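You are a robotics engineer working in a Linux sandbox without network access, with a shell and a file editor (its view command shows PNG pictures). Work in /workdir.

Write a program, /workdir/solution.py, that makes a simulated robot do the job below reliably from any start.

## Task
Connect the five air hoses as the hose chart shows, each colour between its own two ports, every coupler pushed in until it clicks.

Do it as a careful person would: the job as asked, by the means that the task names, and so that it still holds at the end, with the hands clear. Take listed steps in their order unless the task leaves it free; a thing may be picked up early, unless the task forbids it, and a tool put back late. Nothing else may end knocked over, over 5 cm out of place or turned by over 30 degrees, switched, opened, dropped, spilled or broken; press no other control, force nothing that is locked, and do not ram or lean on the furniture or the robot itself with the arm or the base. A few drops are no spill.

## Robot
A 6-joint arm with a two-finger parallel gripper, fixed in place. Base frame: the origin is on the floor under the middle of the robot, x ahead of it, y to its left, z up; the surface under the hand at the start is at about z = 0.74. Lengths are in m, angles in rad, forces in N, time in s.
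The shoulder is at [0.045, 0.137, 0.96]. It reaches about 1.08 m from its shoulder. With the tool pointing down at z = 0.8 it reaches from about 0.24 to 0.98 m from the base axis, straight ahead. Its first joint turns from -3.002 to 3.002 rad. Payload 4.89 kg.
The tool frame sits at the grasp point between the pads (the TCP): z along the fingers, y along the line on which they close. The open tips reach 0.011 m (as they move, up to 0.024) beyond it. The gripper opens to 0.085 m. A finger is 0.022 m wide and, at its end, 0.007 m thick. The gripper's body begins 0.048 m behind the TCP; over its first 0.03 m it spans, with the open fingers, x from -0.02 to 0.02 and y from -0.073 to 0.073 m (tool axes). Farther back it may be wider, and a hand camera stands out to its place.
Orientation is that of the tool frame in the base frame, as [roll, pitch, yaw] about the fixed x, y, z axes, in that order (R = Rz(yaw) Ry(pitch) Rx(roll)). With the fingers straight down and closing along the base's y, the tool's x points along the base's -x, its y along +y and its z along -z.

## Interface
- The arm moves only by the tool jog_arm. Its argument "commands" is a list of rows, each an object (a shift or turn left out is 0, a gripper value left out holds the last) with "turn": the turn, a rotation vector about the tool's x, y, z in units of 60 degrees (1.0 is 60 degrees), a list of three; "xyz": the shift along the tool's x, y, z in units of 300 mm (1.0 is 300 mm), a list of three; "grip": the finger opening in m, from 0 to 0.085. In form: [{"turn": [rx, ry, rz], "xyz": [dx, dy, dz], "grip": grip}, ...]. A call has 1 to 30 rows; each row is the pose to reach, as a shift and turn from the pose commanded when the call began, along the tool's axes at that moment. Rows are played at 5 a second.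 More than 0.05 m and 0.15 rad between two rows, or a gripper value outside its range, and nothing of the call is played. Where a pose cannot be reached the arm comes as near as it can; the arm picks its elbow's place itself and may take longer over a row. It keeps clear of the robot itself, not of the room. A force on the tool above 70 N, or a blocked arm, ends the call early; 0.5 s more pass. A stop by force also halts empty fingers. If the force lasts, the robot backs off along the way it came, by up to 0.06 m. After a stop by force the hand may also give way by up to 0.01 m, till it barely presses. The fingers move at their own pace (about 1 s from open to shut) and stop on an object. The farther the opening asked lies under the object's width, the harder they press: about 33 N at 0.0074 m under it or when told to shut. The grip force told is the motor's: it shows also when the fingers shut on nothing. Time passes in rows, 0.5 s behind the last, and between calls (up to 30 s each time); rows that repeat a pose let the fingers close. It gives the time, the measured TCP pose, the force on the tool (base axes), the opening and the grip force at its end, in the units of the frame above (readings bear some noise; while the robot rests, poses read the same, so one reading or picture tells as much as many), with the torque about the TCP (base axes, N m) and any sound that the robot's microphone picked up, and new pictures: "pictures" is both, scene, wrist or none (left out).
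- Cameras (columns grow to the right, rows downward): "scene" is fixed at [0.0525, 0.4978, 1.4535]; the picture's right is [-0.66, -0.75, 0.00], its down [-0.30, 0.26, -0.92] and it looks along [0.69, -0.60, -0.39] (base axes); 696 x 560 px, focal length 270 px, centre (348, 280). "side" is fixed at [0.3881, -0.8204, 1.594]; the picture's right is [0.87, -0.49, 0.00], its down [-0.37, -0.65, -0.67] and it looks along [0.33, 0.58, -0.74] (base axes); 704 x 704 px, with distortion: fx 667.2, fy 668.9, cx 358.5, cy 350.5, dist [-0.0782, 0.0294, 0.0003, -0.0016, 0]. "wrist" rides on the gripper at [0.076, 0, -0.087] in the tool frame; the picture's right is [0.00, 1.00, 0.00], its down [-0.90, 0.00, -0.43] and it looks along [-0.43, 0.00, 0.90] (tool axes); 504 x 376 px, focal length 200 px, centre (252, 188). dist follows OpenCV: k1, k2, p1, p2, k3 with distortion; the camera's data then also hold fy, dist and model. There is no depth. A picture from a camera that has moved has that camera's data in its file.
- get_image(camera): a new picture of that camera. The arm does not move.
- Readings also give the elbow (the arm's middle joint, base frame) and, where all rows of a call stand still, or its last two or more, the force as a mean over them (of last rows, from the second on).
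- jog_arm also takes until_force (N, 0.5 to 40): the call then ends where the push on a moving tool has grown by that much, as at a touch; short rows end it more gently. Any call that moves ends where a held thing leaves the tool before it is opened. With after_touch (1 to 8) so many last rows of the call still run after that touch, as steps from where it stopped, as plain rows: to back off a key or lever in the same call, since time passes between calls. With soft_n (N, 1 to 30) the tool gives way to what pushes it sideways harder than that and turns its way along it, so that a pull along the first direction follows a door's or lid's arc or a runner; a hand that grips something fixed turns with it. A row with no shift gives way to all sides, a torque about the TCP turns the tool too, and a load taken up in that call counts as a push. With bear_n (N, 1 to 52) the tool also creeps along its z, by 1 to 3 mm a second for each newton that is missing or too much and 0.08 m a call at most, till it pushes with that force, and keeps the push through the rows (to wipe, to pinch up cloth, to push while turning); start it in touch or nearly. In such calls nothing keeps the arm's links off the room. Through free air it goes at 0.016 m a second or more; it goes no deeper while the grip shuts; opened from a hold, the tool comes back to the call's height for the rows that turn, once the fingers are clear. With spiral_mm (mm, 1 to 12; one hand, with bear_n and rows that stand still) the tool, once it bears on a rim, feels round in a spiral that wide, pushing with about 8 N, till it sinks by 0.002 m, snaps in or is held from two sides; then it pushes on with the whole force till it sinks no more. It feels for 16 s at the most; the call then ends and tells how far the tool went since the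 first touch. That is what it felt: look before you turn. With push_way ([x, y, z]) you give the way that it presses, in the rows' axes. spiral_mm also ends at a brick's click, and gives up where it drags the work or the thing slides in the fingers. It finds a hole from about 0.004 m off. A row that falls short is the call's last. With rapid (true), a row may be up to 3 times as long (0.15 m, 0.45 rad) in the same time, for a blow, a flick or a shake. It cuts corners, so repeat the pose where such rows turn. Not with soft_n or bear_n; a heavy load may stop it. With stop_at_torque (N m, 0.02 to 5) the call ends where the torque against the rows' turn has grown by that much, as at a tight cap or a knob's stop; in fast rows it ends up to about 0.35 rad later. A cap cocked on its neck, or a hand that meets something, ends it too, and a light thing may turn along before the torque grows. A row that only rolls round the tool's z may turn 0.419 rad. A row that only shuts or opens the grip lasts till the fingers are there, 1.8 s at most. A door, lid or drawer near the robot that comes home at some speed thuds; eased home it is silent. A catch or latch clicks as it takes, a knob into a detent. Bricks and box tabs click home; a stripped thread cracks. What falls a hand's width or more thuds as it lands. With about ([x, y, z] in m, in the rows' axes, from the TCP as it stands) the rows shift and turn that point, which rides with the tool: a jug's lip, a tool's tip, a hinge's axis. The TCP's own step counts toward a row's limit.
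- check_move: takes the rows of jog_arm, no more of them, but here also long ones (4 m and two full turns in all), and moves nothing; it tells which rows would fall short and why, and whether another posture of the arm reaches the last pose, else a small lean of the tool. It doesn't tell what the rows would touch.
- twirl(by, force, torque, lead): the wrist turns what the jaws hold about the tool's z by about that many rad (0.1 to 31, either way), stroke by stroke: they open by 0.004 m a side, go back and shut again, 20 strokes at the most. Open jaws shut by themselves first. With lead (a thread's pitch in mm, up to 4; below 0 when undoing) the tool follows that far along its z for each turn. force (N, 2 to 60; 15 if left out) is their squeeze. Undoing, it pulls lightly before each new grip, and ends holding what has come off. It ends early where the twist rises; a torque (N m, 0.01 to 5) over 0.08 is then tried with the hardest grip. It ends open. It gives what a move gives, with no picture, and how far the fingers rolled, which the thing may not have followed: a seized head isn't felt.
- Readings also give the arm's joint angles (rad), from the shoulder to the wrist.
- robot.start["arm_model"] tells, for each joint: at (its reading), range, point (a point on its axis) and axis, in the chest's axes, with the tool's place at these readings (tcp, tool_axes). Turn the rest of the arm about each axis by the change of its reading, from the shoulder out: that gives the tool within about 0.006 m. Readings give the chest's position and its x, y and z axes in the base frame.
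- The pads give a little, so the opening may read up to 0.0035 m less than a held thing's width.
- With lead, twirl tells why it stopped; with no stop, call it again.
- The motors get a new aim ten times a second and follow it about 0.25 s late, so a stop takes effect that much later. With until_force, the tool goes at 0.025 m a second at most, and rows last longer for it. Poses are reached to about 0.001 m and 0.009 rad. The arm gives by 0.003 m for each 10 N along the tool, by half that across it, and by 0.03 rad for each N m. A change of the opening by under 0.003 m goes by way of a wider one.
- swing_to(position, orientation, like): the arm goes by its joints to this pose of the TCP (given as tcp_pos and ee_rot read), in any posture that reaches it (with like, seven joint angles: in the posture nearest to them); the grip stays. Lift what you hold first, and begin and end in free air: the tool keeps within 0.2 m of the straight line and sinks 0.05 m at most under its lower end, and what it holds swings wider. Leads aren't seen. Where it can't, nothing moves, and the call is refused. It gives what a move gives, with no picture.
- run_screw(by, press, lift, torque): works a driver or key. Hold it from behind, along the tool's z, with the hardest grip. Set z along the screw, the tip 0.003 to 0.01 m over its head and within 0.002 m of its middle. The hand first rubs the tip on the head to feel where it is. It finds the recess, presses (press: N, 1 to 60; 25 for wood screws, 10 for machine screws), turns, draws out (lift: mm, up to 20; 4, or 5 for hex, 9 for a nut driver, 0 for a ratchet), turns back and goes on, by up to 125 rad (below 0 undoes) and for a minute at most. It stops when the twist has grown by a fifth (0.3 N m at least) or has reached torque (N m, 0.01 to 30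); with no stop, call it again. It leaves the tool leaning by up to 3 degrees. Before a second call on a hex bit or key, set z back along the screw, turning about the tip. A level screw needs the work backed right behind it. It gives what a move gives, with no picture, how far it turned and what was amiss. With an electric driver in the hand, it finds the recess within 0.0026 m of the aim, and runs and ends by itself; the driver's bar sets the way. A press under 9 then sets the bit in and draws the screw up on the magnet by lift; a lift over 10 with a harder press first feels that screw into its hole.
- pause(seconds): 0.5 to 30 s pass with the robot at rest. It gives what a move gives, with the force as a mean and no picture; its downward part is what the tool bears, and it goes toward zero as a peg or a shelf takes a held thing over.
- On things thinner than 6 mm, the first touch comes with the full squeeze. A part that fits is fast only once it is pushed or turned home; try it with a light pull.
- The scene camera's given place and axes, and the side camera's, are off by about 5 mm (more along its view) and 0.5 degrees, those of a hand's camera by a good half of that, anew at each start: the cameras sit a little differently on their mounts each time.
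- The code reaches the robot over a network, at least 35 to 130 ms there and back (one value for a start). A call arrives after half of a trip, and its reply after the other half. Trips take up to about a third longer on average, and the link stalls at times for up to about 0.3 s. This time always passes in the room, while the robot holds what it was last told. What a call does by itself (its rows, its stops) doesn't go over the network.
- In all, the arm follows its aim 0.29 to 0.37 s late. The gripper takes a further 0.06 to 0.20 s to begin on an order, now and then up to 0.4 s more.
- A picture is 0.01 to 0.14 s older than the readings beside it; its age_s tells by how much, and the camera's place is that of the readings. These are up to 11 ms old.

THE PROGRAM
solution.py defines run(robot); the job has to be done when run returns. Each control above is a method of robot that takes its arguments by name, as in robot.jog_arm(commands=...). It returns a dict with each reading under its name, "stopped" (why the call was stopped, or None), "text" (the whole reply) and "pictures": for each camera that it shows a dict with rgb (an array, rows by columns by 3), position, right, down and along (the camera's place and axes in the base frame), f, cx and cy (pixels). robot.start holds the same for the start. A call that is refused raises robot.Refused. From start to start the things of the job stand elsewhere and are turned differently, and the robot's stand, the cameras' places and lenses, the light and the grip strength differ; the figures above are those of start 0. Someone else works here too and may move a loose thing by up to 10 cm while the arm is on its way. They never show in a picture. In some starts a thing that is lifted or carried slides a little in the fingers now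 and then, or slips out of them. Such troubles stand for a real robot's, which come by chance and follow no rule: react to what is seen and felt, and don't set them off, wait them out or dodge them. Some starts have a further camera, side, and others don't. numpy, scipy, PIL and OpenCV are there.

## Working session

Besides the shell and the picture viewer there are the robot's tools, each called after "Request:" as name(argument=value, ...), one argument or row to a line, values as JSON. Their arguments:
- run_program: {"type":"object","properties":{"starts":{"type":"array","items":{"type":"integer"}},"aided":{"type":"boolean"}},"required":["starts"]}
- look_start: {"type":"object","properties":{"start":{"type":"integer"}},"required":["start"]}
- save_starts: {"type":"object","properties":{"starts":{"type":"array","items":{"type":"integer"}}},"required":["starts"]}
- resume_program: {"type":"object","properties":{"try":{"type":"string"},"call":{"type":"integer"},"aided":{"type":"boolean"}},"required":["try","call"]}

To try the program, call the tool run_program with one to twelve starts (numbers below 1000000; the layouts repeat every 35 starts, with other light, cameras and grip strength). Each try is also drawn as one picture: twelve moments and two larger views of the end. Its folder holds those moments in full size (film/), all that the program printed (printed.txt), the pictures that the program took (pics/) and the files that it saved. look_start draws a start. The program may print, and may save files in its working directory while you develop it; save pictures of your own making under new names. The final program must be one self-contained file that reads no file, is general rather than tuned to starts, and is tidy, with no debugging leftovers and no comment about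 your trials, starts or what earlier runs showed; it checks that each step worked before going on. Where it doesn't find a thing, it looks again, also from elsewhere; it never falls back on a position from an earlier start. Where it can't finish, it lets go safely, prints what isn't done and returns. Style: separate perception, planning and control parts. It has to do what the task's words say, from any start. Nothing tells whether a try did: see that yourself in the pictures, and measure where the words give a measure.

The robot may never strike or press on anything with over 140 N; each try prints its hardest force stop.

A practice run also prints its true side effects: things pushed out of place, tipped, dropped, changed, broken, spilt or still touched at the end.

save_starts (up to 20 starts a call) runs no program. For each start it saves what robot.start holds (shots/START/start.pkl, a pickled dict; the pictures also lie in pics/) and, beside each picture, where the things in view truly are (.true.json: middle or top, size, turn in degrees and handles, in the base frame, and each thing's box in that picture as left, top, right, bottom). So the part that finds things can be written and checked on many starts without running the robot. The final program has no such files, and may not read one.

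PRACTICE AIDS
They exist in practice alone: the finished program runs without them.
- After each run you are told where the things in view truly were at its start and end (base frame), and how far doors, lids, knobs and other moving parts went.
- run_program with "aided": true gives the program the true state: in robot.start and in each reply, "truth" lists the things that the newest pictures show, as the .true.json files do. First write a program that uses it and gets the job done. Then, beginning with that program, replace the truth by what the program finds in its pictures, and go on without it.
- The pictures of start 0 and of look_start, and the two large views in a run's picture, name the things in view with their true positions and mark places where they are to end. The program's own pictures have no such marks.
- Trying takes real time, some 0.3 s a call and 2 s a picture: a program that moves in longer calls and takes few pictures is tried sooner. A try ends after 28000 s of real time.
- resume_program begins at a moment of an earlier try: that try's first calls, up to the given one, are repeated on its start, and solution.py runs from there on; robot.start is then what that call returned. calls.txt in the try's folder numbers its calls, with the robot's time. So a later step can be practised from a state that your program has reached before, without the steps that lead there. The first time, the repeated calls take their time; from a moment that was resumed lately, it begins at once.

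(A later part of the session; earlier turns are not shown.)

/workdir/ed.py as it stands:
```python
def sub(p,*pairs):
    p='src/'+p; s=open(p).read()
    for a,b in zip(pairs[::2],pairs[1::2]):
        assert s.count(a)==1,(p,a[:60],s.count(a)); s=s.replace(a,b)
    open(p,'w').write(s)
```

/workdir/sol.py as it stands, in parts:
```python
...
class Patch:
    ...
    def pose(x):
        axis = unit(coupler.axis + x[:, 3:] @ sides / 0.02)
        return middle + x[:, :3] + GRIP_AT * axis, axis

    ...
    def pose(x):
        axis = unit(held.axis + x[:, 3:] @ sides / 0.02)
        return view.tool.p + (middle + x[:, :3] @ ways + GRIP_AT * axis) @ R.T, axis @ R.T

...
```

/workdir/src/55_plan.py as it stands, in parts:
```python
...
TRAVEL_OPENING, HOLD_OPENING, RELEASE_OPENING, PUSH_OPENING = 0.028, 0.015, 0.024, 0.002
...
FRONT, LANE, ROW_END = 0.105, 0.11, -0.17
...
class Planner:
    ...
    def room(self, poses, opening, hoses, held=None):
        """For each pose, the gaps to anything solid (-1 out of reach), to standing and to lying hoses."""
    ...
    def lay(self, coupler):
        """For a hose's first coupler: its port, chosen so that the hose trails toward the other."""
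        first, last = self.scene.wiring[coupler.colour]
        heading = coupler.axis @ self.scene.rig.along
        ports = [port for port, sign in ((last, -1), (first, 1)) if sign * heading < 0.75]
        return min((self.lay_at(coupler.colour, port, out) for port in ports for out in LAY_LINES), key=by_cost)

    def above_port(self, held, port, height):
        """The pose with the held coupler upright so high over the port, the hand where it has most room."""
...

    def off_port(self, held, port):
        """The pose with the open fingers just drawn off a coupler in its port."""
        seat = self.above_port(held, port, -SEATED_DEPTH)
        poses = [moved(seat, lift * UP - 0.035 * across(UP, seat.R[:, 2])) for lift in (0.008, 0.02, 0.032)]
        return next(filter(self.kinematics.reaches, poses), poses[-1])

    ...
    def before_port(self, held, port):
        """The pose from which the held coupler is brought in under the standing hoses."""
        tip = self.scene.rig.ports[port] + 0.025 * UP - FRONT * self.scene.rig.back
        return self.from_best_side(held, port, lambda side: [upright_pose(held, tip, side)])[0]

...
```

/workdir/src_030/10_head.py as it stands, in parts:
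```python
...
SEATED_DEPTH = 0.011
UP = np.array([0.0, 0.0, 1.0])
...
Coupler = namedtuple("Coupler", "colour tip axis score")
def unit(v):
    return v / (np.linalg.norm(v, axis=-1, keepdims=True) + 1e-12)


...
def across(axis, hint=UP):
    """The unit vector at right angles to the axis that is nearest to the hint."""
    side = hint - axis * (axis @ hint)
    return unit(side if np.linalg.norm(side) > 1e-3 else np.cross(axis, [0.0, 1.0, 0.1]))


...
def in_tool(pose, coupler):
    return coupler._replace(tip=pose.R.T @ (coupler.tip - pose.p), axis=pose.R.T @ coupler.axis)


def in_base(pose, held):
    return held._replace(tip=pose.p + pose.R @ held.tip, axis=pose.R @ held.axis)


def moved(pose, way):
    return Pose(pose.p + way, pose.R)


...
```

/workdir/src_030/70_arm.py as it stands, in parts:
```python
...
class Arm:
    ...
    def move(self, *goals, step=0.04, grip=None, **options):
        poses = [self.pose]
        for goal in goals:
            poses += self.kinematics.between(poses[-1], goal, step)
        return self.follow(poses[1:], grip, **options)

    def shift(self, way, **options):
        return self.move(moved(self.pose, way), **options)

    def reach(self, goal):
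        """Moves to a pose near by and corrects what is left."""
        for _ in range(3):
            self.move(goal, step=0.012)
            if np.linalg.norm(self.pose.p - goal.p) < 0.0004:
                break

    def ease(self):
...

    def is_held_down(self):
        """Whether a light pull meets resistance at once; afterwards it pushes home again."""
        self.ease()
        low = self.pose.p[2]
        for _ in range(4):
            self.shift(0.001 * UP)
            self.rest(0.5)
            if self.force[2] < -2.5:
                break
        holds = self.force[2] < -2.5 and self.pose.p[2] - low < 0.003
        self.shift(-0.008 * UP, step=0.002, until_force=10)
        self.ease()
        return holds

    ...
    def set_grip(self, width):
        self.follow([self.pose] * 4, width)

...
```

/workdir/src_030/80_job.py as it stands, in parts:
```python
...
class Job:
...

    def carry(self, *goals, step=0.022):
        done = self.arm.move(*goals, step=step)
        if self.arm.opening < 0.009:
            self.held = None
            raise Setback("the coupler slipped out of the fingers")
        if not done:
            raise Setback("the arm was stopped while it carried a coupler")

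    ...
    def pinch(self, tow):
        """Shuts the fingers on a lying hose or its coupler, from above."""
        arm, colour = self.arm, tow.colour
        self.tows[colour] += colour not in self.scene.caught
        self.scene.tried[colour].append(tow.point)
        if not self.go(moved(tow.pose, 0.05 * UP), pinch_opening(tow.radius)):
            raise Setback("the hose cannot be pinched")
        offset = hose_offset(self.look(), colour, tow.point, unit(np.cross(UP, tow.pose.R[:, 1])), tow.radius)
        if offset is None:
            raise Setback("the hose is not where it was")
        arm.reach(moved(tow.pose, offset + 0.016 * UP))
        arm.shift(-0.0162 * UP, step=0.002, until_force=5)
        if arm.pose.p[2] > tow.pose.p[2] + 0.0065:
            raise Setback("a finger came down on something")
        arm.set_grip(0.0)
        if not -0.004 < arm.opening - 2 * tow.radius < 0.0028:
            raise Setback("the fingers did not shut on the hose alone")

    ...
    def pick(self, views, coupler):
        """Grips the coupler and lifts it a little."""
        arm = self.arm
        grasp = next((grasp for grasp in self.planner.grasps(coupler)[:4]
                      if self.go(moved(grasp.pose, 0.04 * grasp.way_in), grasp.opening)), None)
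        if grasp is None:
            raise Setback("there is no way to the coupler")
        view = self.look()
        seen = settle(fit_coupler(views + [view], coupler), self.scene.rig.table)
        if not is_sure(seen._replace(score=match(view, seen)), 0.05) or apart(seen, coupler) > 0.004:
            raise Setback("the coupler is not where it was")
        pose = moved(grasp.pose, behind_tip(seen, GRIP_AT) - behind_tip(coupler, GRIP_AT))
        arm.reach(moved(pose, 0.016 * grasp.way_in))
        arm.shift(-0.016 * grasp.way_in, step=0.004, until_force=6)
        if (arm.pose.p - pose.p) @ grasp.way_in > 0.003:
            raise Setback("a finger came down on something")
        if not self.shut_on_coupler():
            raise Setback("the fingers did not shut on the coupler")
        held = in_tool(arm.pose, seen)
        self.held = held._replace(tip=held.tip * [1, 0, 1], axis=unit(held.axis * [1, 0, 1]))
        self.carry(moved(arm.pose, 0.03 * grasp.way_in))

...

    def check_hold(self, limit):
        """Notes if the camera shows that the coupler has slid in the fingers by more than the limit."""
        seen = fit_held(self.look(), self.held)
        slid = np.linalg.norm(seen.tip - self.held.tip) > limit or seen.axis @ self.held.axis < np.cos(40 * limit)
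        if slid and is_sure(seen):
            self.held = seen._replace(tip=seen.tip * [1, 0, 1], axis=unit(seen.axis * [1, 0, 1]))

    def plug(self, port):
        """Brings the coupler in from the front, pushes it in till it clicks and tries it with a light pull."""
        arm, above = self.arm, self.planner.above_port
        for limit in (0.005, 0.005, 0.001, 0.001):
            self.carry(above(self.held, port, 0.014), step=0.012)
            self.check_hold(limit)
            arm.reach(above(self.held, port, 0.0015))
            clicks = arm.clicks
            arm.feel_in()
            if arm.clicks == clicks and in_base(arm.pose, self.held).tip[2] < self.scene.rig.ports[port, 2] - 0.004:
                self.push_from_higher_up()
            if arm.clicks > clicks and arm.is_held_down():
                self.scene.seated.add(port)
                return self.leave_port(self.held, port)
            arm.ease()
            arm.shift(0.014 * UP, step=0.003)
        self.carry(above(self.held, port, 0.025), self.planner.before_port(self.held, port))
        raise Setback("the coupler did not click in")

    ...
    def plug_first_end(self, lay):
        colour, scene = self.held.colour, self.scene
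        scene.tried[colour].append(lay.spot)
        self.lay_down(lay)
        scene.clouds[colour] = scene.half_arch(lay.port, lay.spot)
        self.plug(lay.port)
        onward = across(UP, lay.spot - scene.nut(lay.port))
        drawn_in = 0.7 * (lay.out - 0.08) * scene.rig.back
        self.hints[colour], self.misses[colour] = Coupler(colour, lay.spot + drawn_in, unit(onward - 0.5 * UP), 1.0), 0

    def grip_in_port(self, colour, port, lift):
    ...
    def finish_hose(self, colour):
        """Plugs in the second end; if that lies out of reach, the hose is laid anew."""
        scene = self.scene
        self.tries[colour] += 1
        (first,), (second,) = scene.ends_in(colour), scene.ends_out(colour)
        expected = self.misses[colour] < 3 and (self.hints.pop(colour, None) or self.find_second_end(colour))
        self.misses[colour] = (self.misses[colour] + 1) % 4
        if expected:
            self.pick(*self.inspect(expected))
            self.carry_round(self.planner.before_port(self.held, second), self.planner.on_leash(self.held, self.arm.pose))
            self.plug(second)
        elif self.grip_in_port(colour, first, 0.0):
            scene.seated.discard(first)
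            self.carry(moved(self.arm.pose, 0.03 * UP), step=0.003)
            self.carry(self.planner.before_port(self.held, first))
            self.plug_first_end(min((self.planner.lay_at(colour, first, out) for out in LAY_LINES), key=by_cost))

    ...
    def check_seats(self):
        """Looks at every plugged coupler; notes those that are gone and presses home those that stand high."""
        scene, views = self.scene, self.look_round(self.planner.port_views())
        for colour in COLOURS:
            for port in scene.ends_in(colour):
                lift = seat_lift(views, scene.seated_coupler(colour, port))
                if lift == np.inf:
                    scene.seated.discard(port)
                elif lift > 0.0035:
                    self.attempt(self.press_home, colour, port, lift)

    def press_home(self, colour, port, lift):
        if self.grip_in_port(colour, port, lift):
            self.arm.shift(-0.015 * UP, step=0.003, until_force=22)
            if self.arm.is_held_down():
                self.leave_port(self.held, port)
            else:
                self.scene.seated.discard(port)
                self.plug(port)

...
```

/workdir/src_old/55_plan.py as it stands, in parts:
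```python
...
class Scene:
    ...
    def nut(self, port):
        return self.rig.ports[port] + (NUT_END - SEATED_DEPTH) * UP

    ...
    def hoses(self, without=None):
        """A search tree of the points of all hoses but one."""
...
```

```bash
cd /workdir && python - <<'E'
from ed import sub
sub('70_arm.py','''        """Moves to a pose near by and corrects what is left."""
        for _ in range(3):
            self.move(goal, step=0.012)
            if np.linalg.norm(self.pose.p - goal.p) < 0.0004:
                break
''','''        """Moves to a pose near by and corrects what is left; a touch ends it."""
        for _ in range(3):
            if not self.move(goal, step=0.012, until_force=10) or np.linalg.norm(self.pose.p - goal.p) < 0.0004:
                break
''')
sub('55_plan.py','''    def off_port(self''','''    def can_plug(self, held, port):
        """Whether a coupler that is held so can be pushed into the port with the arm clear of everything."""
        seat, slant = self.above_port(held, port, -SEATED_DEPTH), np.arctan2(held.axis[0], held.axis[2])
        return 0.35 < slant < 1.2 and self.room([seat], HOLD_OPENING, self.scene.hoses(held.colour)).solid[0] > -0.004

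    def off_port(self''')
sub('10_head.py','''def moved(pose, way):''','''def between_pads(held):
    """A held coupler as the flat pads align it."""
    return held._replace(tip=held.tip * [1, 0, 1], axis=unit(held.axis * [1, 0, 1]))


def moved(pose, way):''')
sub('80_job.py','''    def carry(self, *goals, step=0.022):
        done = self.arm.move(*goals, step=step)''','''    def carry(self, *goals, step=0.022, **options):
        done = self.arm.move(*goals, step=step, **options)''',
'''        held = in_tool(arm.pose, seen)
        self.held = held._replace(tip=held.tip * [1, 0, 1], axis=unit(held.axis * [1, 0, 1]))
''','''        self.held = between_pads(in_tool(arm.pose, seen))
''',
'''    def check_hold(self, limit):
        """Notes if the camera shows that the coupler has slid in the fingers by more than the limit."""
''','''    def check_hold(self, port, limit):
        """Notes a slide in the fingers by more than the limit; False if the coupler cannot be plugged any more."""
''',
'''            self.held = seen._replace(tip=seen.tip * [1, 0, 1], axis=unit(seen.axis * [1, 0, 1]))
''','''            if not self.planner.can_plug(between_pads(seen), port):
                return False
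            self.held = between_pads(seen)
        return True
''',
'''            self.carry(above(self.held, port, 0.014), step=0.012)
            self.check_hold(limit)
''','''            self.carry(above(self.held, port, 0.014), step=0.012, until_force=15)
            if not self.check_hold(port, limit):
                break
''',
'''            if arm.clicks == clicks and in_base(arm.pose, self.held).tip[2] < self.scene.rig.ports[port, 2] - 0.004:
''','''            offset = in_base(arm.pose, self.held).tip - self.scene.rig.ports[port]
            if arm.clicks == clicks and offset[2] < -0.004 and np.linalg.norm(offset[:2]) < 0.004:
''',
'''            arm.shift(0.014 * UP, step=0.003)
        self.carry(above(self.held, port, 0.025), self.planner.before_port(self.held, port))
''','''            arm.shift(0.014 * UP, step=0.003, until_force=25)
        self.carry(above(self.held, port, 0.025), self.planner.before_port(self.held, port), until_force=15)
''',
'''        onward = across(UP, lay.spot - scene.nut(lay.port))
        drawn_in = 0.7 * (lay.out - 0.08) * scene.rig.back
        self.hints[colour], self.misses[colour] = Coupler(colour, lay.spot + drawn_in, unit(onward - 0.5 * UP), 1.0), 0
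''','''        way = unit(across(UP, lay.spot - scene.nut(lay.port)) - 0.5 * UP)
        self.hints[colour], self.misses[colour] = Coupler(colour, lay.landing, way, 1.0), 0
''',
'''self.misses[colour] < 3 and''','''self.misses[colour] < 2 and''','''(self.misses[colour] + 1) % 4''','''(self.misses[colour] + 1) % 3''')
E
grep -n "landing" src/*; cat src/20_view.py src/25_chart.py
```

```text
src/55_plan.py:2:Lay = namedtuple("Lay", "cost port out spot landing")
src/55_plan.py:352:        Its free end is let down on the spot, and is drawn in to the landing as the held end goes to the port.
src/55_plan.py:357:        landing = spot + 0.7 * (out - 0.08) * rig.back - 0.6 * (out - FRONT) * onward
src/55_plan.py:364:        return Lay(cost, port, out, spot, landing)
src/80_job.py:302:        self.hints[colour], self.misses[colour] = Coupler(colour, lay.landing, way, 1.0), 0
# ======================================================================================
# Perception
# ======================================================================================

def ramp(value, low, high):
    return np.clip((value - low) / (high - low), 0, 1)


def sample(image, pixels, outside=0.0):
    """Bilinear look-up of an image at pixel positions of any shape."""
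    flat = pixels.reshape(-1, 2).astype(np.float32)
    padded = np.resize(flat, (len(flat) // 1024 + 1, 1024, 2))
    values = cv2.remap(image, padded, None, cv2.INTER_LINEAR, borderValue=(outside,) * 4)
    values = values.reshape((-1,) + image.shape[2:])[:len(flat)]
    return values.reshape(pixels.shape[:-1] + image.shape[2:])


class Mount:
    """How the wrist camera truly sits, against its given place, and the light's colour."""

    def __init__(self):
        self.shift, self.twist, self.white = np.zeros(3), np.eye(3), None


class View:
    """One picture of the wrist camera."""

    def __init__(self, picture, tool, opening, mount):
        self.rgb, self.tool, self.opening, self.mount = picture["rgb"], tool, opening, mount
        self.given = Pose(np.array(picture["position"], float),
                          np.array([picture[key] for key in ("right", "down", "along")]).T)
        self.f = picture["f"]
        self.centre = np.array([picture["cx"], picture["cy"]]) - 0.5
        self.cover = self.free = self.known = self.plain = None

    @property
    def camera(self):
        return Pose(self.given.p + self.given.R @ self.mount.shift, self.given.R @ self.mount.twist)

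    def depth(self, points):
        eye, axes = self.camera
        return (points - eye) @ axes[:, 2]

    def project(self, points):
        eye, axes = self.camera
        local = (points - eye) @ axes
        pixels = local[..., :2] * (self.f / np.maximum(local[..., 2:], 1e-3)) + self.centre
        return np.clip(pixels, -5000, 5000)

    def rays(self, pixels):
        flat = (np.asarray(pixels, float) - self.centre) / self.f
        return np.concatenate([flat, np.ones_like(flat[..., :1])], axis=-1) @ self.camera.R.T

    def on_level(self, pixels, height):
        rays, eye = self.rays(pixels), self.camera.p
        return eye + rays * ((height - eye[2]) / rays[..., 2:])

    @cached_property
    def maps(self):
        return colour_maps(self.rgb, self.mount.white)

    def mask(self, rig, chart):
        """Notes where the picture shows the gripper, the room or the bare table, and how far off the solids are."""
        height, width = self.rgb.shape[:2]
        rays = self.rays(np.stack(np.meshgrid(np.arange(0.5, width, 2), np.arange(0.5, height, 2)), axis=-1))
        eye = self.camera.p
        cover = np.minimum(rig.first_hit(eye, rays), chart.first_hit(eye, rays))
        self.cover, table = (np.minimum(run, 9).astype(np.float32).repeat(2, axis=0).repeat(2, axis=1)
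                             for run in (cover, rig.first_hit(eye, rays, [TABLE_TOP])))
        self.free = np.ones((height, width), np.float32)
        balls = hand_balls(round(self.opening, 3))
        centres = self.tool.p + balls[:, :3] @ self.tool.R.T
        pixels, depths = np.round(self.project(centres)).astype(np.int32), self.depth(centres)
        for side in (-1, 1):
            cv2.fillConvexPoly(self.free, cv2.convexHull(pixels[(balls[:, 3] == 0) & (side * balls[:, 1] > 0)]), 0)
        for pixel, depth, radius in zip(pixels, depths, balls[:, 3]):
            if radius > 0 and depth > 0.03:
                cv2.circle(self.free, pixel.tolist(), round((radius + 0.004) * self.f / depth), 0, -1)
        self.free[height * 7 // 8:] = 0
        self.known = self.free * (np.minimum(self.cover, table) < 8)
        self.plain = cv2.erode(self.known * (self.cover > 8), np.ones((3, 3), np.uint8))

    def shows(self, points, pixels):
        """1 where nothing known hides the point at its pixel, else 0."""
        return sample(self.free, pixels) * (self.depth(points) < sample(self.cover, pixels) + 0.003)


def table_colour(view):
    """The colour of the bare table: the commonest of the paler greys."""
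    pixels = view.rgb[:view.rgb.shape[0] * 3 // 5].reshape(-1, 3).astype(np.float32)
    level = pixels.mean(axis=1)
    pale = (level > np.percentile(level, 55)) & (level < np.percentile(level, 90))
    return np.median(pixels[pale], axis=0)


def colour_maps(rgb, white):
    """For each colour, how surely (0 to 1) each pixel shows it. Brass counts as yellow."""
    image = rgb.astype(np.float32) / white.astype(np.float32)
    r, g, b = image[..., 0], image[..., 1], image[..., 2]
    top = image.max(axis=2) + 0.12
    return {
        "blue": ramp(np.minimum(b - r, 2.6 * (g - r)) / top, 0.2, 0.45) * ramp((b - g) / top, 0.05, 0.15),
        "navy": ramp((b - g) / top, 0.2, 0.35),
        "red": ramp((r - g) / top, 0.2, 0.42) * ramp((g - b) / top, 0.24, 0.14),
        "green": ramp((g - np.maximum(r, b)) / top, 0.08, 0.25),
        "yellow": ramp((g - b) / top, 0.12, 0.3) * ramp((r - g) / top, -0.08, 0.02),
        "black": ramp(top - 0.12, 0.62, 0.44) * ramp((top - 0.12 - image.min(axis=2)) / top, 0.28, 0.16),
    }


def find_rig(view):
    """The rig's rough place, from its red knob, blue port rings and cylinder caps, or None."""
    rings = cv2.GaussianBlur(view.maps["blue"], (0, 0), 1.5)
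    navy = cv2.GaussianBlur(view.maps["navy"], (0, 0), 1.5)
    caps = np.array([(u + du, v, 0.048) for u in PORTS[[0, 1, 8, 9], 0]
                     for du in (-0.011, 0.011) for v in (-0.024, 0.011)])
    _, _, stats, middles = cv2.connectedComponentsWithStats((view.maps["red"] > 0.5).astype(np.uint8))
    steps = np.arange(-0.016, 0.0161, 0.002)
    shifts = np.array([(dx, dy, 0) for dx in steps for dy in steps])
    best, best_score = None, 0.3
    for middle in middles[1:][stats[1:, cv2.CC_STAT_AREA] > 30]:
        knob = view.on_level(middle, NOMINAL_TABLE + KNOB_TOP[2] - 0.005)
        knob[2] = NOMINAL_TABLE + KNOB_TOP[2]
        for yaw in np.radians(np.arange(-150, -30, 0.5)):
            axes = turn(UP * yaw)
            origins = (knob - axes @ KNOB_TOP + shifts)[:, None]
            score = (sample(rings, view.project(origins + PORTS @ axes.T)).mean(axis=1)
                     + 0.4 * sample(navy, view.project(origins + caps @ axes.T)).mean(axis=1))
            if score.max() > best_score:
                best, best_score = Rig(origins[score.argmax(), 0], yaw), score.max()
    return best


def find_ring(view, port, reach):
    """The pixel of the middle of the port ring within reach of the expected place, or None."""
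    cell, half = 0.0004, 18
    span = np.arange(-half - round(reach / cell), half + round(reach / cell) + 1) * cell
    grid = port + np.stack(np.broadcast_arrays(span[None, :], span[:, None], 0.0), axis=-1)
    pixels = view.project(grid)
    if view.depth(port) > 0.3 or pixels.min() < 0 or np.any(pixels > view.rgb.shape[1::-1]):
        return None
    patch = sample(view.rgb.astype(np.float32) / view.mount.white.astype(np.float32), pixels)
    blueness = np.minimum(patch[..., 2] - patch[..., 0], 2.2 * (patch[..., 1] - patch[..., 0]))
    blueness /= patch[..., 2] + 0.15
    radius = np.hypot(*np.mgrid[-half:half + 1, -half:half + 1]) * cell
    pattern = ramp(radius, 0.0035, 0.0051).astype(np.float32)
    match = cv2.matchTemplate(blueness, pattern, cv2.TM_CCOEFF_NORMED, mask=(radius < 0.0063).astype(np.uint8))
    match = np.nan_to_num(match, posinf=0, neginf=0)
    row, col = np.unravel_index(match.argmax(), match.shape)
    if match[row, col] < 0.8 or not (0 < row < len(match) - 1 and 0 < col < len(match) - 1):
        return None
    if blueness[row:row + 2 * half + 1, col:col + 2 * half + 1][abs(radius - 0.0056) < 0.0006].mean() < 0.2:
        return None
    fine = [0.5 * (a - c) / (a - 2 * b + c)
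            for a, b, c in (match[row, col - 1:col + 2], match[row - 1:row + 2, col])]
    return view.project(grid[row + half, col + half] + cell * np.array(fine + [0]))


def calibrate(views, rig, mount):
    """Fits the rig's place and the camera's mount to the rings; None if too few are seen."""
    state = np.r_[rig.origin, rig.yaw, mount.shift, turn_vector(mount.twist)]

    def apply(x):
        mount.shift, mount.twist = x[4:7], turn(x[7:10])
        return Rig(x[:3], x[3])

    def misfit(x):
        ports = apply(x).ports
        errors = [view.project(ports[port]) - pixel for view, port, pixel in seen]
        return np.r_[np.ravel(errors), x[4:7] / 0.03, x[7:10] / 0.05]

    for reach in (0.012, 0.005, 0.002):
        seen = [(view, i, find_ring(view, port, reach)) for view in views for i, port in enumerate(rig.ports)]
        seen = [entry for entry in seen if entry[2] is not None]
        if len(seen) < 10 or len({id(entry[0]) for entry in seen}) < 3:
            return None
        for scale in (2.0, 0.3):
            fit = least_squares(misfit, state, loss="cauchy", f_scale=scale, x_scale=1e-3)
            state = fit.x
        rig = apply(state)
    return rig if np.median(np.abs(fit.fun)) < 0.4 else None


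class Chart:
    """The leaning board. Its own coordinates: x from the middle, y up from the foot."""

    LEAN, HALF_WIDTH, LENGTH = np.radians(30), 0.21, 0.305
    LEGEND = 1e-3 * np.array([(-172.3, y) for y in (91.0, 72.5, 54.3, 36.0, 18.0)])
    WIRES = 1e-3 * np.array([(x, 189.0) for x in (-183, -124.2, -73.6, -25, 2, 29.2, 56.5, 83.8, 126.4, 183)])

    def __init__(self, foot, yaw):
        self.foot, self.yaw = foot, yaw
        self.right, self.back, _ = turn(UP * yaw).T
        self.slope = self.back * np.sin(self.LEAN) + UP * np.cos(self.LEAN)
        self.middle = foot + 0.097 * self.back

    def to_base(self, places):
        return self.foot + places[..., :1] * self.right + places[..., 1:] * self.slope

    def corner(self, side):
        return self.foot + side * self.HALF_WIDTH * self.right

    def distance(self, points):
        """About the distance to the board and its stand."""
        offset = points - self.foot
        front = offset @ np.cross(self.right, self.slope)
        gaps = np.stack([np.abs(offset @ self.right) - self.HALF_WIDTH, front, -offset @ self.back,
                         offset[..., 2] - self.LENGTH * np.cos(self.LEAN), offset @ self.back - 0.2])
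        return gaps.max(axis=0)

    def first_hit(self, eye, rays):
        """How many of its lengths each ray runs before it meets the board."""
        normal = np.cross(self.right, self.slope)
        run = (self.foot - eye) @ normal / (rays @ normal + 1e-9)
        offset = eye + rays * run[..., None] - self.foot
        on_board = (np.abs(offset @ self.right) < self.HALF_WIDTH) & (offset[..., 2] > 0)
        return np.where(on_board & (run > 0) & (offset @ self.slope < self.LENGTH), run, np.inf)


def find_chart(view, table):
    """The board's place, from its legend and the ends of its lines, or None."""
    maps = [cv2.GaussianBlur(view.maps[colour], (0, 0), 1.5) for colour in COLOURS]
    lines = -np.log(cv2.GaussianBlur(view.rgb.min(axis=2).astype(np.float32), (0, 0), 0.8) + 20)
    patch = Chart.LEGEND[:, None] + np.array([(-0.013, 0), (0, 0), (0.013, 0)])
    wires = Chart.WIRES[:, None] + np.array([(0, 0), (-0.012, 0), (0.012, 0)])

    def score(chart):
        pixels = view.project(chart.to_base(patch))
        legend = np.mean([sample(image, row).mean() for image, row in zip(maps, pixels)])
        ink = sample(lines, view.project(chart.to_base(wires)))
        return legend + 2 * np.clip(ink[:, 0] - ink[:, 1:].max(axis=1), -0.1, 0.5).mean()

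    _, _, stats, middles = cv2.connectedComponentsWithStats((view.maps["blue"] > 0.5).astype(np.uint8))
    charts = []
    for middle in middles[1:][stats[1:, cv2.CC_STAT_AREA] > 15]:
        for yaw in np.radians(np.arange(-140, -40, 0.7)):
            offset = Chart(UP * 0.002, yaw).to_base(Chart.LEGEND[0])
            charts.append(Chart(view.on_level(middle, table + offset[2]) - offset + UP * 0.002, yaw))
    if not charts:
        return None
    best = max(charts, key=score)

    def nudged(x):
        return Chart(best.foot + [0.002 * x[0], 0.002 * x[1], 0], best.yaw + 0.01 * x[2])

    fit = minimize(lambda x: -score(nudged(x)), np.zeros(3), method="Nelder-Mead",
                   options={"initial_simplex": np.eye(4, 3), "maxfev": 120})
    return nudged(fit.x) if -fit.fun > 0.9 else None


def read_chart(view, chart):
    """For each colour the two ports that its line joins, or None if that isn't clear."""
    def hue(ink):
        return ink / (np.abs(ink).mean(axis=1, keepdims=True) + 1e-6) - 1

    image = view.rgb.astype(np.float32) + 1
    span = np.stack(np.meshgrid(np.linspace(-0.01, 0.01, 21), np.linspace(-0.003, 0.003, 4)), axis=-1)
    strips = sample(image, view.project(chart.to_base(Chart.WIRES[:, None, None] + span)), 1.0).mean(axis=1)
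    paper = strips[:, [0, 1, 2, -3, -2, -1]].mean(axis=1)
    lines = hue((1 - strips[:, 5:-5] / paper[:, None]).sum(axis=1))
    legend = hue(1 - sample(image, view.project(chart.to_base(Chart.LEGEND))) / np.median(paper, axis=0))
    likeness = unit(lines) @ unit(legend).T
    black = np.argsort(np.linalg.norm(lines, axis=1))[:2]
    likeness[:, COLOURS.index("black")] = -1
    likeness[black, COLOURS.index("black")] = 2
    wiring = {colour: tuple(np.flatnonzero(likeness.argmax(axis=1) == i).tolist())
              for i, colour in enumerate(COLOURS)}
    clear = likeness.max(axis=1).min() > 0.8 and all(len(ports) == 2 for ports in wiring.values())
    return wiring if clear else None
```

```bash
cd /workdir && cat src/28_trace.py src/50_kin.py; sed -n 1,95p src/30_hose.py
```

```text
# How much of the red, green and blue light each hose takes away.
INKS = unit(np.array([(0.9, 0.58, 0.2), (0.35, 0.9, 0.9), (0.2, 0.38, 0.95), (0.9, 0.5, 0.8), (1.0, 1.0, 1.0)]))
HUES = unit(INKS[:-1] - INKS[:-1].mean(axis=1, keepdims=True))
CELL, LINE_STEP = 0.002, 0.005


def table_ink(views, grid):
    """By the median of the views: the share of the light that things on the table take away; inf if hidden."""
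    inks = []
    for view in views:
        image, pixels = view.rgb.astype(np.float32) + 2, view.project(grid)
        bare = cv2.morphologyEx(cv2.blur(image, (3, 3)), cv2.MORPH_CLOSE, np.ones((17, 17), np.uint8))
        inks.append(np.where(sample(view.plain, pixels)[..., None] > 0.9, sample(1 - image / bare, pixels), np.inf))
    inks = np.sort(inks, axis=0)
    count = np.isfinite(inks).sum(axis=0, keepdims=True)
    middles = [np.take_along_axis(inks, index, axis=0)[0] for index in ((count - 1) // 2, count // 2)]
    return np.where(count[0] > 1, np.mean(middles, axis=0), np.inf)


def lying_hoses(views, rig):
    """For each colour, the points of the table that its hose covers.

    Pieces are joined across hidden stretches as far as it takes to make up the hose's length.
    """
    (u_low, u_high), (v_low, v_high), _ = TABLE_TOP
    u, v = np.meshgrid(np.arange(u_low + 0.015, u_high - 0.015, CELL), np.arange(v_low + 0.015, v_high - 0.1, CELL))
    grid = rig.to_base(np.stack([u, v, np.full_like(u, HOSE_RADIUS)], axis=-1))
    ink, around = table_ink(views, grid), np.ones((3, 3), bool)
    gap = np.minimum(rig.distance(grid), box_distance(rig.to_rig(grid), [ROW]))
    not_bare = ndimage.binary_dilation(ink.max(axis=-1) > 0.15, around) & (gap > 0.003)
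    ink[np.isinf(ink)] = 0
    kind, black = (ink @ HUES.T).argmax(axis=-1), (ink @ INKS.T).argmax(axis=-1) == COLOURS.index("black")
    kind[black] = COLOURS.index("black")
    kind[(ink.max(axis=-1) < np.where(black, 0.38, 0.24)) | (gap < np.where(black, 0.01, 0.006))] = -1
    covered = {}
    for i, colour in enumerate(COLOURS):
        core = (kind == i) & ~ndimage.binary_dilation((kind >= 0) & (kind != i), iterations=2)
        pieces = ndimage.label(ndimage.binary_dilation(core, around, 5, kind == i), around)[0]
        area = np.bincount(pieces[core], minlength=pieces.max() + 1) * CELL ** 2
        choices = []
        for least, reach, through in ((1e-4, 25, not_bare), (1e-4, 90, not_bare), (2e-5, 60, not_bare), (1e-4, 60, None)):
            hose = (pieces > 0) & (area[pieces] > least)
            groups = ndimage.label(ndimage.binary_dilation(hose, around, reach, through), around)[0]
            choices.append(grid[hose & (groups == np.bincount(groups[hose], minlength=1).argmax())])
        covered[colour] = min(choices, key=lambda points: max(abs(shortfall(colour, centre_line(points))), 0.025))
    return covered


def centre_line(points):
    """The line from end to end through a hose's points, or None if they are too few."""
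    if len(points) < 100:
        return None
    tree = cKDTree(points)
    nodes = np.array([points[near].mean(axis=0) for near in tree.query_ball_point(points[::3], 0.008)])
    gaps = np.linalg.norm(nodes[:, None] - nodes, axis=-1) + 1e-6
    links, end = gaps * np.sqrt(1 + gaps / 0.01), 0
    for _ in range(2):
        far, before = csgraph.dijkstra(links, indices=end, return_predecessors=True)
        end = far.argmax()
    path = [end]
    while before[path[-1]] >= 0:
        path.append(before[path[-1]])
    run = np.r_[0, np.cumsum(np.linalg.norm(np.diff(nodes[path], axis=0), axis=1))]
    line = np.array([np.interp(np.arange(0, run[-1], LINE_STEP), run, column) for column in nodes[path].T]).T
    return line if len(line) > 16 else None


def shortfall(colour, line):
    """By how much a traced line is shorter than the hose with its couplers."""
    return 1.0 if line is None else HOSE_LENGTH[colour] + 0.082 - LINE_STEP * len(line)


def begins_with_coupler(line, points):
    girth = cKDTree(points).query_ball_point(line, 0.012, return_length=True)
    return girth[4] > 1.15 * np.median(girth)


def end_coupler(colour, line, table):
    """About where the coupler lies at which the line begins."""
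    axis = unit(line[1] - line[7])
    tip = line[1] + axis * (0.009 if colour == "yellow" else 0.013)
    return Coupler(colour, np.r_[tip[:2], table + BODY_RADIUS], axis, 1.0)


# ======================================================================================
# Planning
# ======================================================================================

STAND = np.array([(0.133, 0.2, 0.8), (0.133, 0.0, 0.88)])  # upper front corners of the robot's base and column


class Kinematics:
    """The arm's posture (elbow up, wrist outward) for a pose of the tool."""

    def __init__(self, start):
        model = start["arm_model"]
        points, axes = np.array(model["point"]), np.array(model["axis"])

        def in_plane(v):
            return np.linalg.norm(v - axes[1] * (v @ axes[1]))

        self.shoulder = np.array(start["chest position"]) + points[0]
        self.upper_arm, self.forearm = in_plane(points[3] - points[1]), in_plane(points[4] - points[3])
        self.offset = (points[5] - points[0]) @ axes[1]
        self.wrist = abs((points[6] - points[5]) @ axes[5])
        self.hand = (np.array(model["tcp"]) - points[5]) @ axes[6]
        self.fold_limit, self.spin_limit = model["range"][4][1] - 0.05, model["range"][6][1] - 0.08

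    def angles(self, pose):
        """The arm's heading and the hand's pitch, side lean and spin."""
        x, y, _ = pose.p - self.hand * pose.R[:, 2] - self.shoulder
        heading = np.arctan2(y, x) - np.arcsin(min(1.0, self.offset / np.hypot(x, y)))
        m = turn(-UP * heading) @ pose.R @ FINGERS_DOWN
        return np.array([heading, np.arctan2(m[0, 2], m[2, 2]), -np.arcsin(np.clip(m[1, 2], -1, 1)),
                         np.arctan2(m[1, 0], m[1, 1])])

    def posture(self, pose):
        """The elbow, the forearm's end, the wrist's bend and its centre; and about how far the nearest limit is."""
        heading, pitch, lean, spin = self.angles(pose)
        ahead, left, _ = turn(UP * heading).T
        centre = pose.p - self.hand * pose.R[:, 2]
        bend = centre + self.wrist * unit(np.cross(left, pose.R[:, 2]))
        end = bend - self.offset * left
        span = np.linalg.norm(end - self.shoulder)
        way = (end - self.shoulder) / span
        along = (span ** 2 + self.upper_arm ** 2 - self.forearm ** 2) / (2 * span)
        elbow = self.shoulder + way * along + np.cross(way, left) * np.sqrt(max(self.upper_arm ** 2 - along ** 2, 0))
        fold = np.pi + np.arctan2((elbow - end) @ ahead, (elbow - end)[2]) - pitch
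        spare_turn = min(self.spin_limit - abs(spin), self.fold_limit - fold, lean + 0.97, 1.1 - lean, 1.0 - pitch)
        off_stand = np.linalg.norm(np.maximum(np.abs(end) - STAND, 0), axis=1).min() - 0.097
        off_shoulder = min(span - 0.165, centre[0] - self.shoulder[0] - 0.19)
        stretch = self.upper_arm + self.forearm - 0.012 - span
        return (elbow, end, bend, centre), min(0.2 * spare_turn, off_stand, off_shoulder, stretch)

    def slack(self, pose):
        return self.posture(pose)[1]

    def reaches(self, pose):
        return self.slack(pose) > 0

    def along(self, waypoints, step=0.02):
        return [pose for first, last in zip(waypoints, waypoints[1:]) for pose in self.between(first, last, step)]

    def between(self, start, goal, step=0.04, turn_step=0.13):
        """Poses from start (left out) to goal that turn the wrist within its limits."""
        first, last = self.angles(start), self.angles(goal)
        count = max(1, int(np.ceil(np.linalg.norm(goal.p - start.p) / step)))
        while True:
            shares = np.linspace(0, 1, count + 1)[:, None]
            angles = first + (last - first) * shares
            turns = Rotation.from_euler("Z", angles[:, :1]) * Rotation.from_euler("YXZ", angles[:, 1:])
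            largest = (turns[:-1].inv() * turns[1:]).magnitude().max()
            if largest <= turn_step:
                break
            count = max(count + 1, int(count * largest / turn_step))
        places = start.p + (goal.p - start.p) * shares
        return [Pose(p, R @ FINGERS_DOWN) for p, R in zip(places[1:], turns.as_matrix()[1:])]


def aim_camera(camera_in_tool, eye, target, heading=0.0, lift=0.3):
    """The tool pose that puts the camera at eye, with the target above the fingers in the picture."""
    level = turn(UP * heading) @ FINGERS_DOWN @ camera_in_tool.R
    sight, wanted = level @ np.array([0, -np.sin(lift), np.cos(lift)]), unit(target - eye)
    swing = unit(np.cross(sight, wanted)) * np.arccos(np.clip(sight @ wanted, -1, 1))
    R = turn(swing) @ level @ camera_in_tool.R.T
    return Pose(eye - R @ camera_in_tool.p, R)


VOXEL = 0.0025


def hose_cloud(views, colour, rig, chart, middle, reach):
    """The points within reach of the middle that show the colour from nearly every side."""
    if len(views) < 3:
        return np.zeros((0, 3))
    heights = rig.table + VOXEL * np.arange(1, min(100, reach / VOXEL + 20))
    cells = []
    for view in views:
        lit = (view.maps[colour] * (view.plain if colour == "black" else view.known) > 0.6).astype(np.uint8)
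        lit -= cv2.morphologyEx(lit, cv2.MORPH_OPEN, np.ones((31, 31), np.uint8))
        pixels = np.argwhere(lit)[:, ::-1]
        pixels = pixels[np.linalg.norm(np.cross(unit(view.rays(pixels)), middle - view.camera.p), axis=1) < reach]
        pixels = pixels[::1 + len(pixels) // 1500]
        points = view.on_level(pixels[:, None], heights[heights < view.camera.p[2] - 0.06, None])
        points = rig.to_rig(points[np.linalg.norm(points - middle, axis=-1) < reach])
        cells.append((np.round(points / VOXEL).astype(np.int64) + 512) @ [1 << 20, 1 << 10, 1])
    cells = np.unique(np.concatenate(cells))
    points = rig.to_base(VOXEL * ((cells[:, None] >> [20, 10, 0] & 1023) - 512))
    tally = np.zeros((len(points), 3), np.float32)
    for view in views:
        pixels = view.project(points)
        shown = view.shows(points, pixels) * sample(view.known, pixels)
        hit = shown * ramp(sample(view.maps[colour], pixels), 0.1, 0.7)
        tally += np.stack([hit, shown - hit, hit * sample(view.plain, pixels)], axis=1)
        hopeful = tally[:, 1] < 0.25 * len(views)
        points, tally = points[hopeful], tally[hopeful]
    hits, misses, plain_hits = tally.T
    points = points[(hits > 2.4) & (misses < 0.25 * hits) & ((plain_hits > 1.5) | (colour != "black"))]
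    points = points[(rig.distance(points) > 0.002) & ((chart.distance(points) > 0.015) | (points[:, 2] < rig.table + 0.016))]
    return points[cKDTree(points).query_ball_point(points, 0.006, return_length=True) > 3]


# The stretches of a coupler and its hose: from, to, radius, whether of brass.
COUPLER_PARTS = ((0.0, 0.0015, 0.0022, True), (0.0015, NIPPLE_END, NIPPLE_RADIUS, True),
                 (NIPPLE_END, BODY_FLAT_END, 0.0078, False), (BODY_FLAT_END, BODY_END, 0.0064, False),
                 (BODY_END, NUT_END, NUT_RADIUS, True), (NUT_END, 0.06, HOSE_RADIUS, False))


class Patch:
    """The pixels of a view round a place, to compare with a drawn coupler."""

    def __init__(self, view, colour, middle, reach, count):
        self.eye, self.colour = view.camera.p, colour
        self.pixel_size = max(view.depth(middle), 0.03) / view.f
        radius = reach / self.pixel_size
        step = max(1.0, radius * np.sqrt(np.pi / count))
        offsets = np.stack(np.meshgrid(*[np.arange(-radius, radius, step)] * 2), axis=-1)
        pixels = np.round(view.project(middle) + offsets[np.linalg.norm(offsets, axis=-1) < radius])
        shown = view.shows(middle, pixels) > 0.9
        pixels, self.share = pixels[shown], shown.mean()
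        self.blur = 0.8 * step * self.pixel_size + 0.0002
        self.rays = unit(view.rays(pixels))
        self.body, self.brass = sample(view.maps[colour], pixels), sample(view.maps["yellow"], pixels)
        others = [sample(view.maps[other], pixels) for other in COLOURS if other not in (colour, "yellow", "black")]
        self.weight = 1 - 0.8 * np.max(others, axis=0)
        self.doubt = (1 - sample(view.plain, pixels)) * (colour == "black")

    def draw(self, tips, axes):
        """For each coupler: how far each pixel shows its colour, shows brass, and lies near it."""
        offset = self.eye - tips
        cos = axes @ self.rays.T
        sin = np.sqrt(np.maximum(1 - cos ** 2, 0.01))
        aside = np.abs(np.cross(offset, axes) @ self.rays.T) / sin
        back = (cos * (offset @ self.rays.T) - np.sum(offset * axes, axis=1, keepdims=True)) / sin ** 2
        body, brass, nearest = 0.0, 0.0, np.inf
        for start, end, radius, is_brass in COUPLER_PARTS:
            bulge = np.sqrt(np.maximum(radius ** 2 - aside ** 2, 0)) * np.abs(cos)
            gap = np.maximum(aside - radius, np.maximum(start - back, back - end) * sin - bulge)
            cover = np.clip(0.5 - gap / (2 * self.blur), 0, 1)
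            room = 1 - body - brass
            cover = np.where(cos < 0, np.minimum(cover, room), cover)
            kept = 1 - np.maximum(cover - room, 0) / (body + brass + 1e-9)
            body, brass = body * kept + cover * (not is_brass), brass * kept + cover * is_brass
            nearest = np.minimum(nearest, gap) if end <= NUT_END else nearest
        return body, brass, ramp(nearest, 0.0045 + self.blur, 0.002 + self.blur)

    def compare(self, tips, axes):
        """By coupler, channel and pixel: the errors, and what they would be on a bare table."""
        body, brass, near = self.draw(tips, axes)
        if self.colour == "yellow":
            drawn, errors = [body + brass], [body + brass - self.body]
        else:
            drawn = [body, 1.5 * brass]
            errors = [(body - self.body) * np.where(body < self.body, 1 - self.doubt, 1), 1.5 * (brass - self.brass)]
        return np.stack(errors, axis=1) * (near * self.weight)[:, None], np.stack(drawn, axis=1) * self.weight


def patches_at(views, colour, middle, reach, count, most=5):
    patches = [Patch(view, colour, middle, reach, count) for view in views if view.depth(middle) > 0.04]
    return sorted((patch for patch in patches if patch.share > 0.35), key=lambda patch: patch.pixel_size)[:most]


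def likeness(patches, tips, axes):
```

```bash
cd /workdir && ls runs/030_start333; awk '$1>=168 && $1<=200' runs/030_start333/log.txt | cut -c1-210 | head -32; grep "seat_lift" runs/030_start333/log.txt | sed 's/.*C(//' | cut -c1-80; echo; grep -h "seat_lift" runs/0{22,29,30}_*/log.txt | awk '{print $NF}' | sort | uniq -c
```

```text
cal.pkl
calls.txt
chart.pkl
film
film.png
log.pkl
log.txt
pics
printed.txt
solution.py
168 299     carry [] P([ 431.5 -122.5  115.5]) F [ 0.3 -0.6 -0.5] open 0.0161 clicks 1 
168 299 PLUG black 7 C(black [14.8  0.  35.1] [-0.    0.76  0.65] 0.82)
169 301     carry [] P([432.7 -16.5 105.1]) F [-0.4 -0.6  0.2] open 0.0161 clicks 1 
171 302 fit_held  -> C(black [15.1 -1.  34.9] [0.08 0.85 0.52] 0.94) 
175 314 FOLLOW SPIRAL wrist_force: [-0.1, -0.3, -1.2] | mean force: [-0.71, -0.12, 12.06] | opening: 0.0153 | the tool went since the first touch: [0.0006, 0.0007, -0.0096] | stopped in row 3: it sank and bears
175 314     feel_in [] P([431.9 -16.2  79.8]) F [ 0.1 -0.7 12.1] open 0.0153 clicks 1 stopped in row 3: it sank and bears again, or is held from t
177 317     set_grip [0.0170] P([431.9 -16.1  79.9]) F [ 0.1 -0.2  0.1] open 0.0168 clicks 1 
178 318     shift [[0.    0.    0.002]] P([431.8 -16.2  81.7]) F [-0.6  0.2  0.1] open 0.0168 clicks 1 
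179 320     set_grip [0.0000] P([431.8 -16.2  81.8]) F [ 0.  -0.  -0.1] open 0.0151 clicks 1 
180 322     shift [[ 0.     0.    -0.015]] P([431.9 -16.5  77.7]) F [ 0.3 -3.5  0.9] open 0.0151 clicks 2 stopped in row 6: the force on the tool changed by as much a
182 324     shift [[-0.0011 -0.0005  0.0012]] P([432.  -16.3  77.9]) F [-0.1 -0.1  0.8] open 0.0151 clicks 2 
184 325     shift [[0.    0.    0.001]] P([432.1 -16.3  77.9]) F [-0.7  2.4 -0.3] open 0.0151 clicks 2 
186 327     shift [[0.    0.    0.001]] P([432.1 -16.2  78. ]) F [-0.2 -0.5 -1.2] open 0.0151 clicks 2 
188 329     shift [[0.    0.    0.001]] P([432.  -16.2  78.6]) F [-0.4 -2.6 -6.2] open 0.0151 clicks 2 
190 332     shift [[ 0.     0.    -0.008]] P([432.  -16.6  78.9]) F [-4.1 -3.2  7.1] open 0.0151 clicks 2 
192 334     shift [[-0.0015  0.0015  0.003 ]] P([431.8 -16.7  78.9]) F [1.6 2.  3.1] open 0.0151 clicks 2 
194 336     shift [[ 0.0008 -0.0005  0.0012]] P([432.  -16.6  79. ]) F [-0.9  1.5  1.2] open 0.0151 clicks 2 
196 338     shift [[0.0011 0.0003 0.0004]] P([431.8 -16.5  79. ]) F [3.1 0.2 0.8] open 0.0151 clicks 2 
196 338 is_held_down  -> True 
197 340     set_grip [0.0240] P([431.6 -16.5  77.9]) F [0.3 0.2 0.2] open 0.0238 clicks 2 
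blue [220.   -0.9  45.4] [ 0.  0. -1.] 1.00)] -> -0.0010 
blue [288.    0.   45.4] [ 0.  0. -1.] 1.00)] -> -0.0005 
red [110.    0.   45.4] [ 0.  0. -1.] 1.00)] -> -0.0010 
red [324.    0.   45.4] [ 0.  0. -1.] 1.00)] -> -0.0005 
yellow [ 0.   0.  45.4] [ 0.  0. -1.] 1.00)] -> -0.0030 
yellow [396.    0.   45.4] [ 0.  0. -1.] 1.00)] -> -0.0020 
green [360.    0.   45.4] [ 0.  0. -1.] 1.00)] -> 0.0005 
green [505.    0.   45.4] [ 0.  0. -1.] 1.00)] -> 0.0000 
black [432.    0.   45.4] [ 0.  0. -1.] 1.00)] -> 0.0025 
black [615.    0.   45.4] [ 0.  0. -1.] 1.00)] -> 0.0000 

     63 -0.0005
     29 -0.0010
      7 -0.0015
     13 -0.0020
     11 -0.0025
     21 -0.0030
    116 0.0000
     51 0.0005
     15 0.0010
      4 0.0015
      5 0.0020
      7 0.0025
      2 0.0030
```

```bash
cd /workdir && python - <<'E'
from ed import sub
sub('55_plan.py','''rig.back - 0.6 * (out - FRONT) * onward''','''rig.back + 0.6 * (0.14 - out) * onward''')
sub('70_arm.py','''    def is_held_down(self):''','''    def press(self):
        """Pushes down harder than a port's catch needs."""
        self.shift(-0.016 * UP, step=0.002, until_force=23)

    def is_held_down(self):''','''        self.shift(-0.008 * UP, step=0.002, until_force=10)
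''','''        self.press()
''')
sub('80_job.py','''        arm.set_grip(0.0)
        arm.shift(-0.015 * UP, step=0.003, until_force=22)
''','''        arm.set_grip(0.0)
        arm.press()
''','''            self.arm.shift(-0.015 * UP, step=0.003, until_force=22)
''','''            self.arm.press()
''','lift > 0.0035','lift > 0.0027')
E
./build.sh; awk 'length>120{print FILENAME":"FNR": "length}' src/*.py; python -m pyflakes solution.py 2>&1 | head; python - <<'E'
import re,ast
s=open('/workdir/solution.py').read()
t=ast.parse(s)
names=set()
for n in ast.walk(t):
    if isinstance(n,(ast.FunctionDef,ast.ClassDef)): names.add(n.name)
    if isinstance(n,ast.Name) and isinstance(n.ctx,ast.Store): names.add(n.id)
    if isinstance(n,ast.Attribute) and isinstance(n.ctx,ast.Store): names.add(n.attr)
    if isinstance(n,ast.alias): names.add(n.asname or n.name)
    if isinstance(n,ast.arg): names.add(n.arg)
print([n for n in names if len(re.findall(r'\b'+re.escape(n)+r'\b',s))<2])
E
cat build.sh; grep -n "\.coupler\b" solution.py
```

```text
src/28_trace.py:41: 122
src/30_hose.py:31: 125
src/55_plan.py:8: 128
src/55_plan.py:90: 121
src/55_plan.py:98: 126
src/55_plan.py:218: 123
src/55_plan.py:250: 127
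src/55_plan.py:262: 121
src/55_plan.py:269: 127
src/55_plan.py:496: 121
src/80_job.py:327: 139
src/80_job.py:354: 122
python3.13: No module named pyflakes
[]
#!/bin/bash
# build.sh [dev tail]: solution.py = src parts (+ dev tail)
cat src/*.py > sol.py
cat sol.py $@ > solution.py
```

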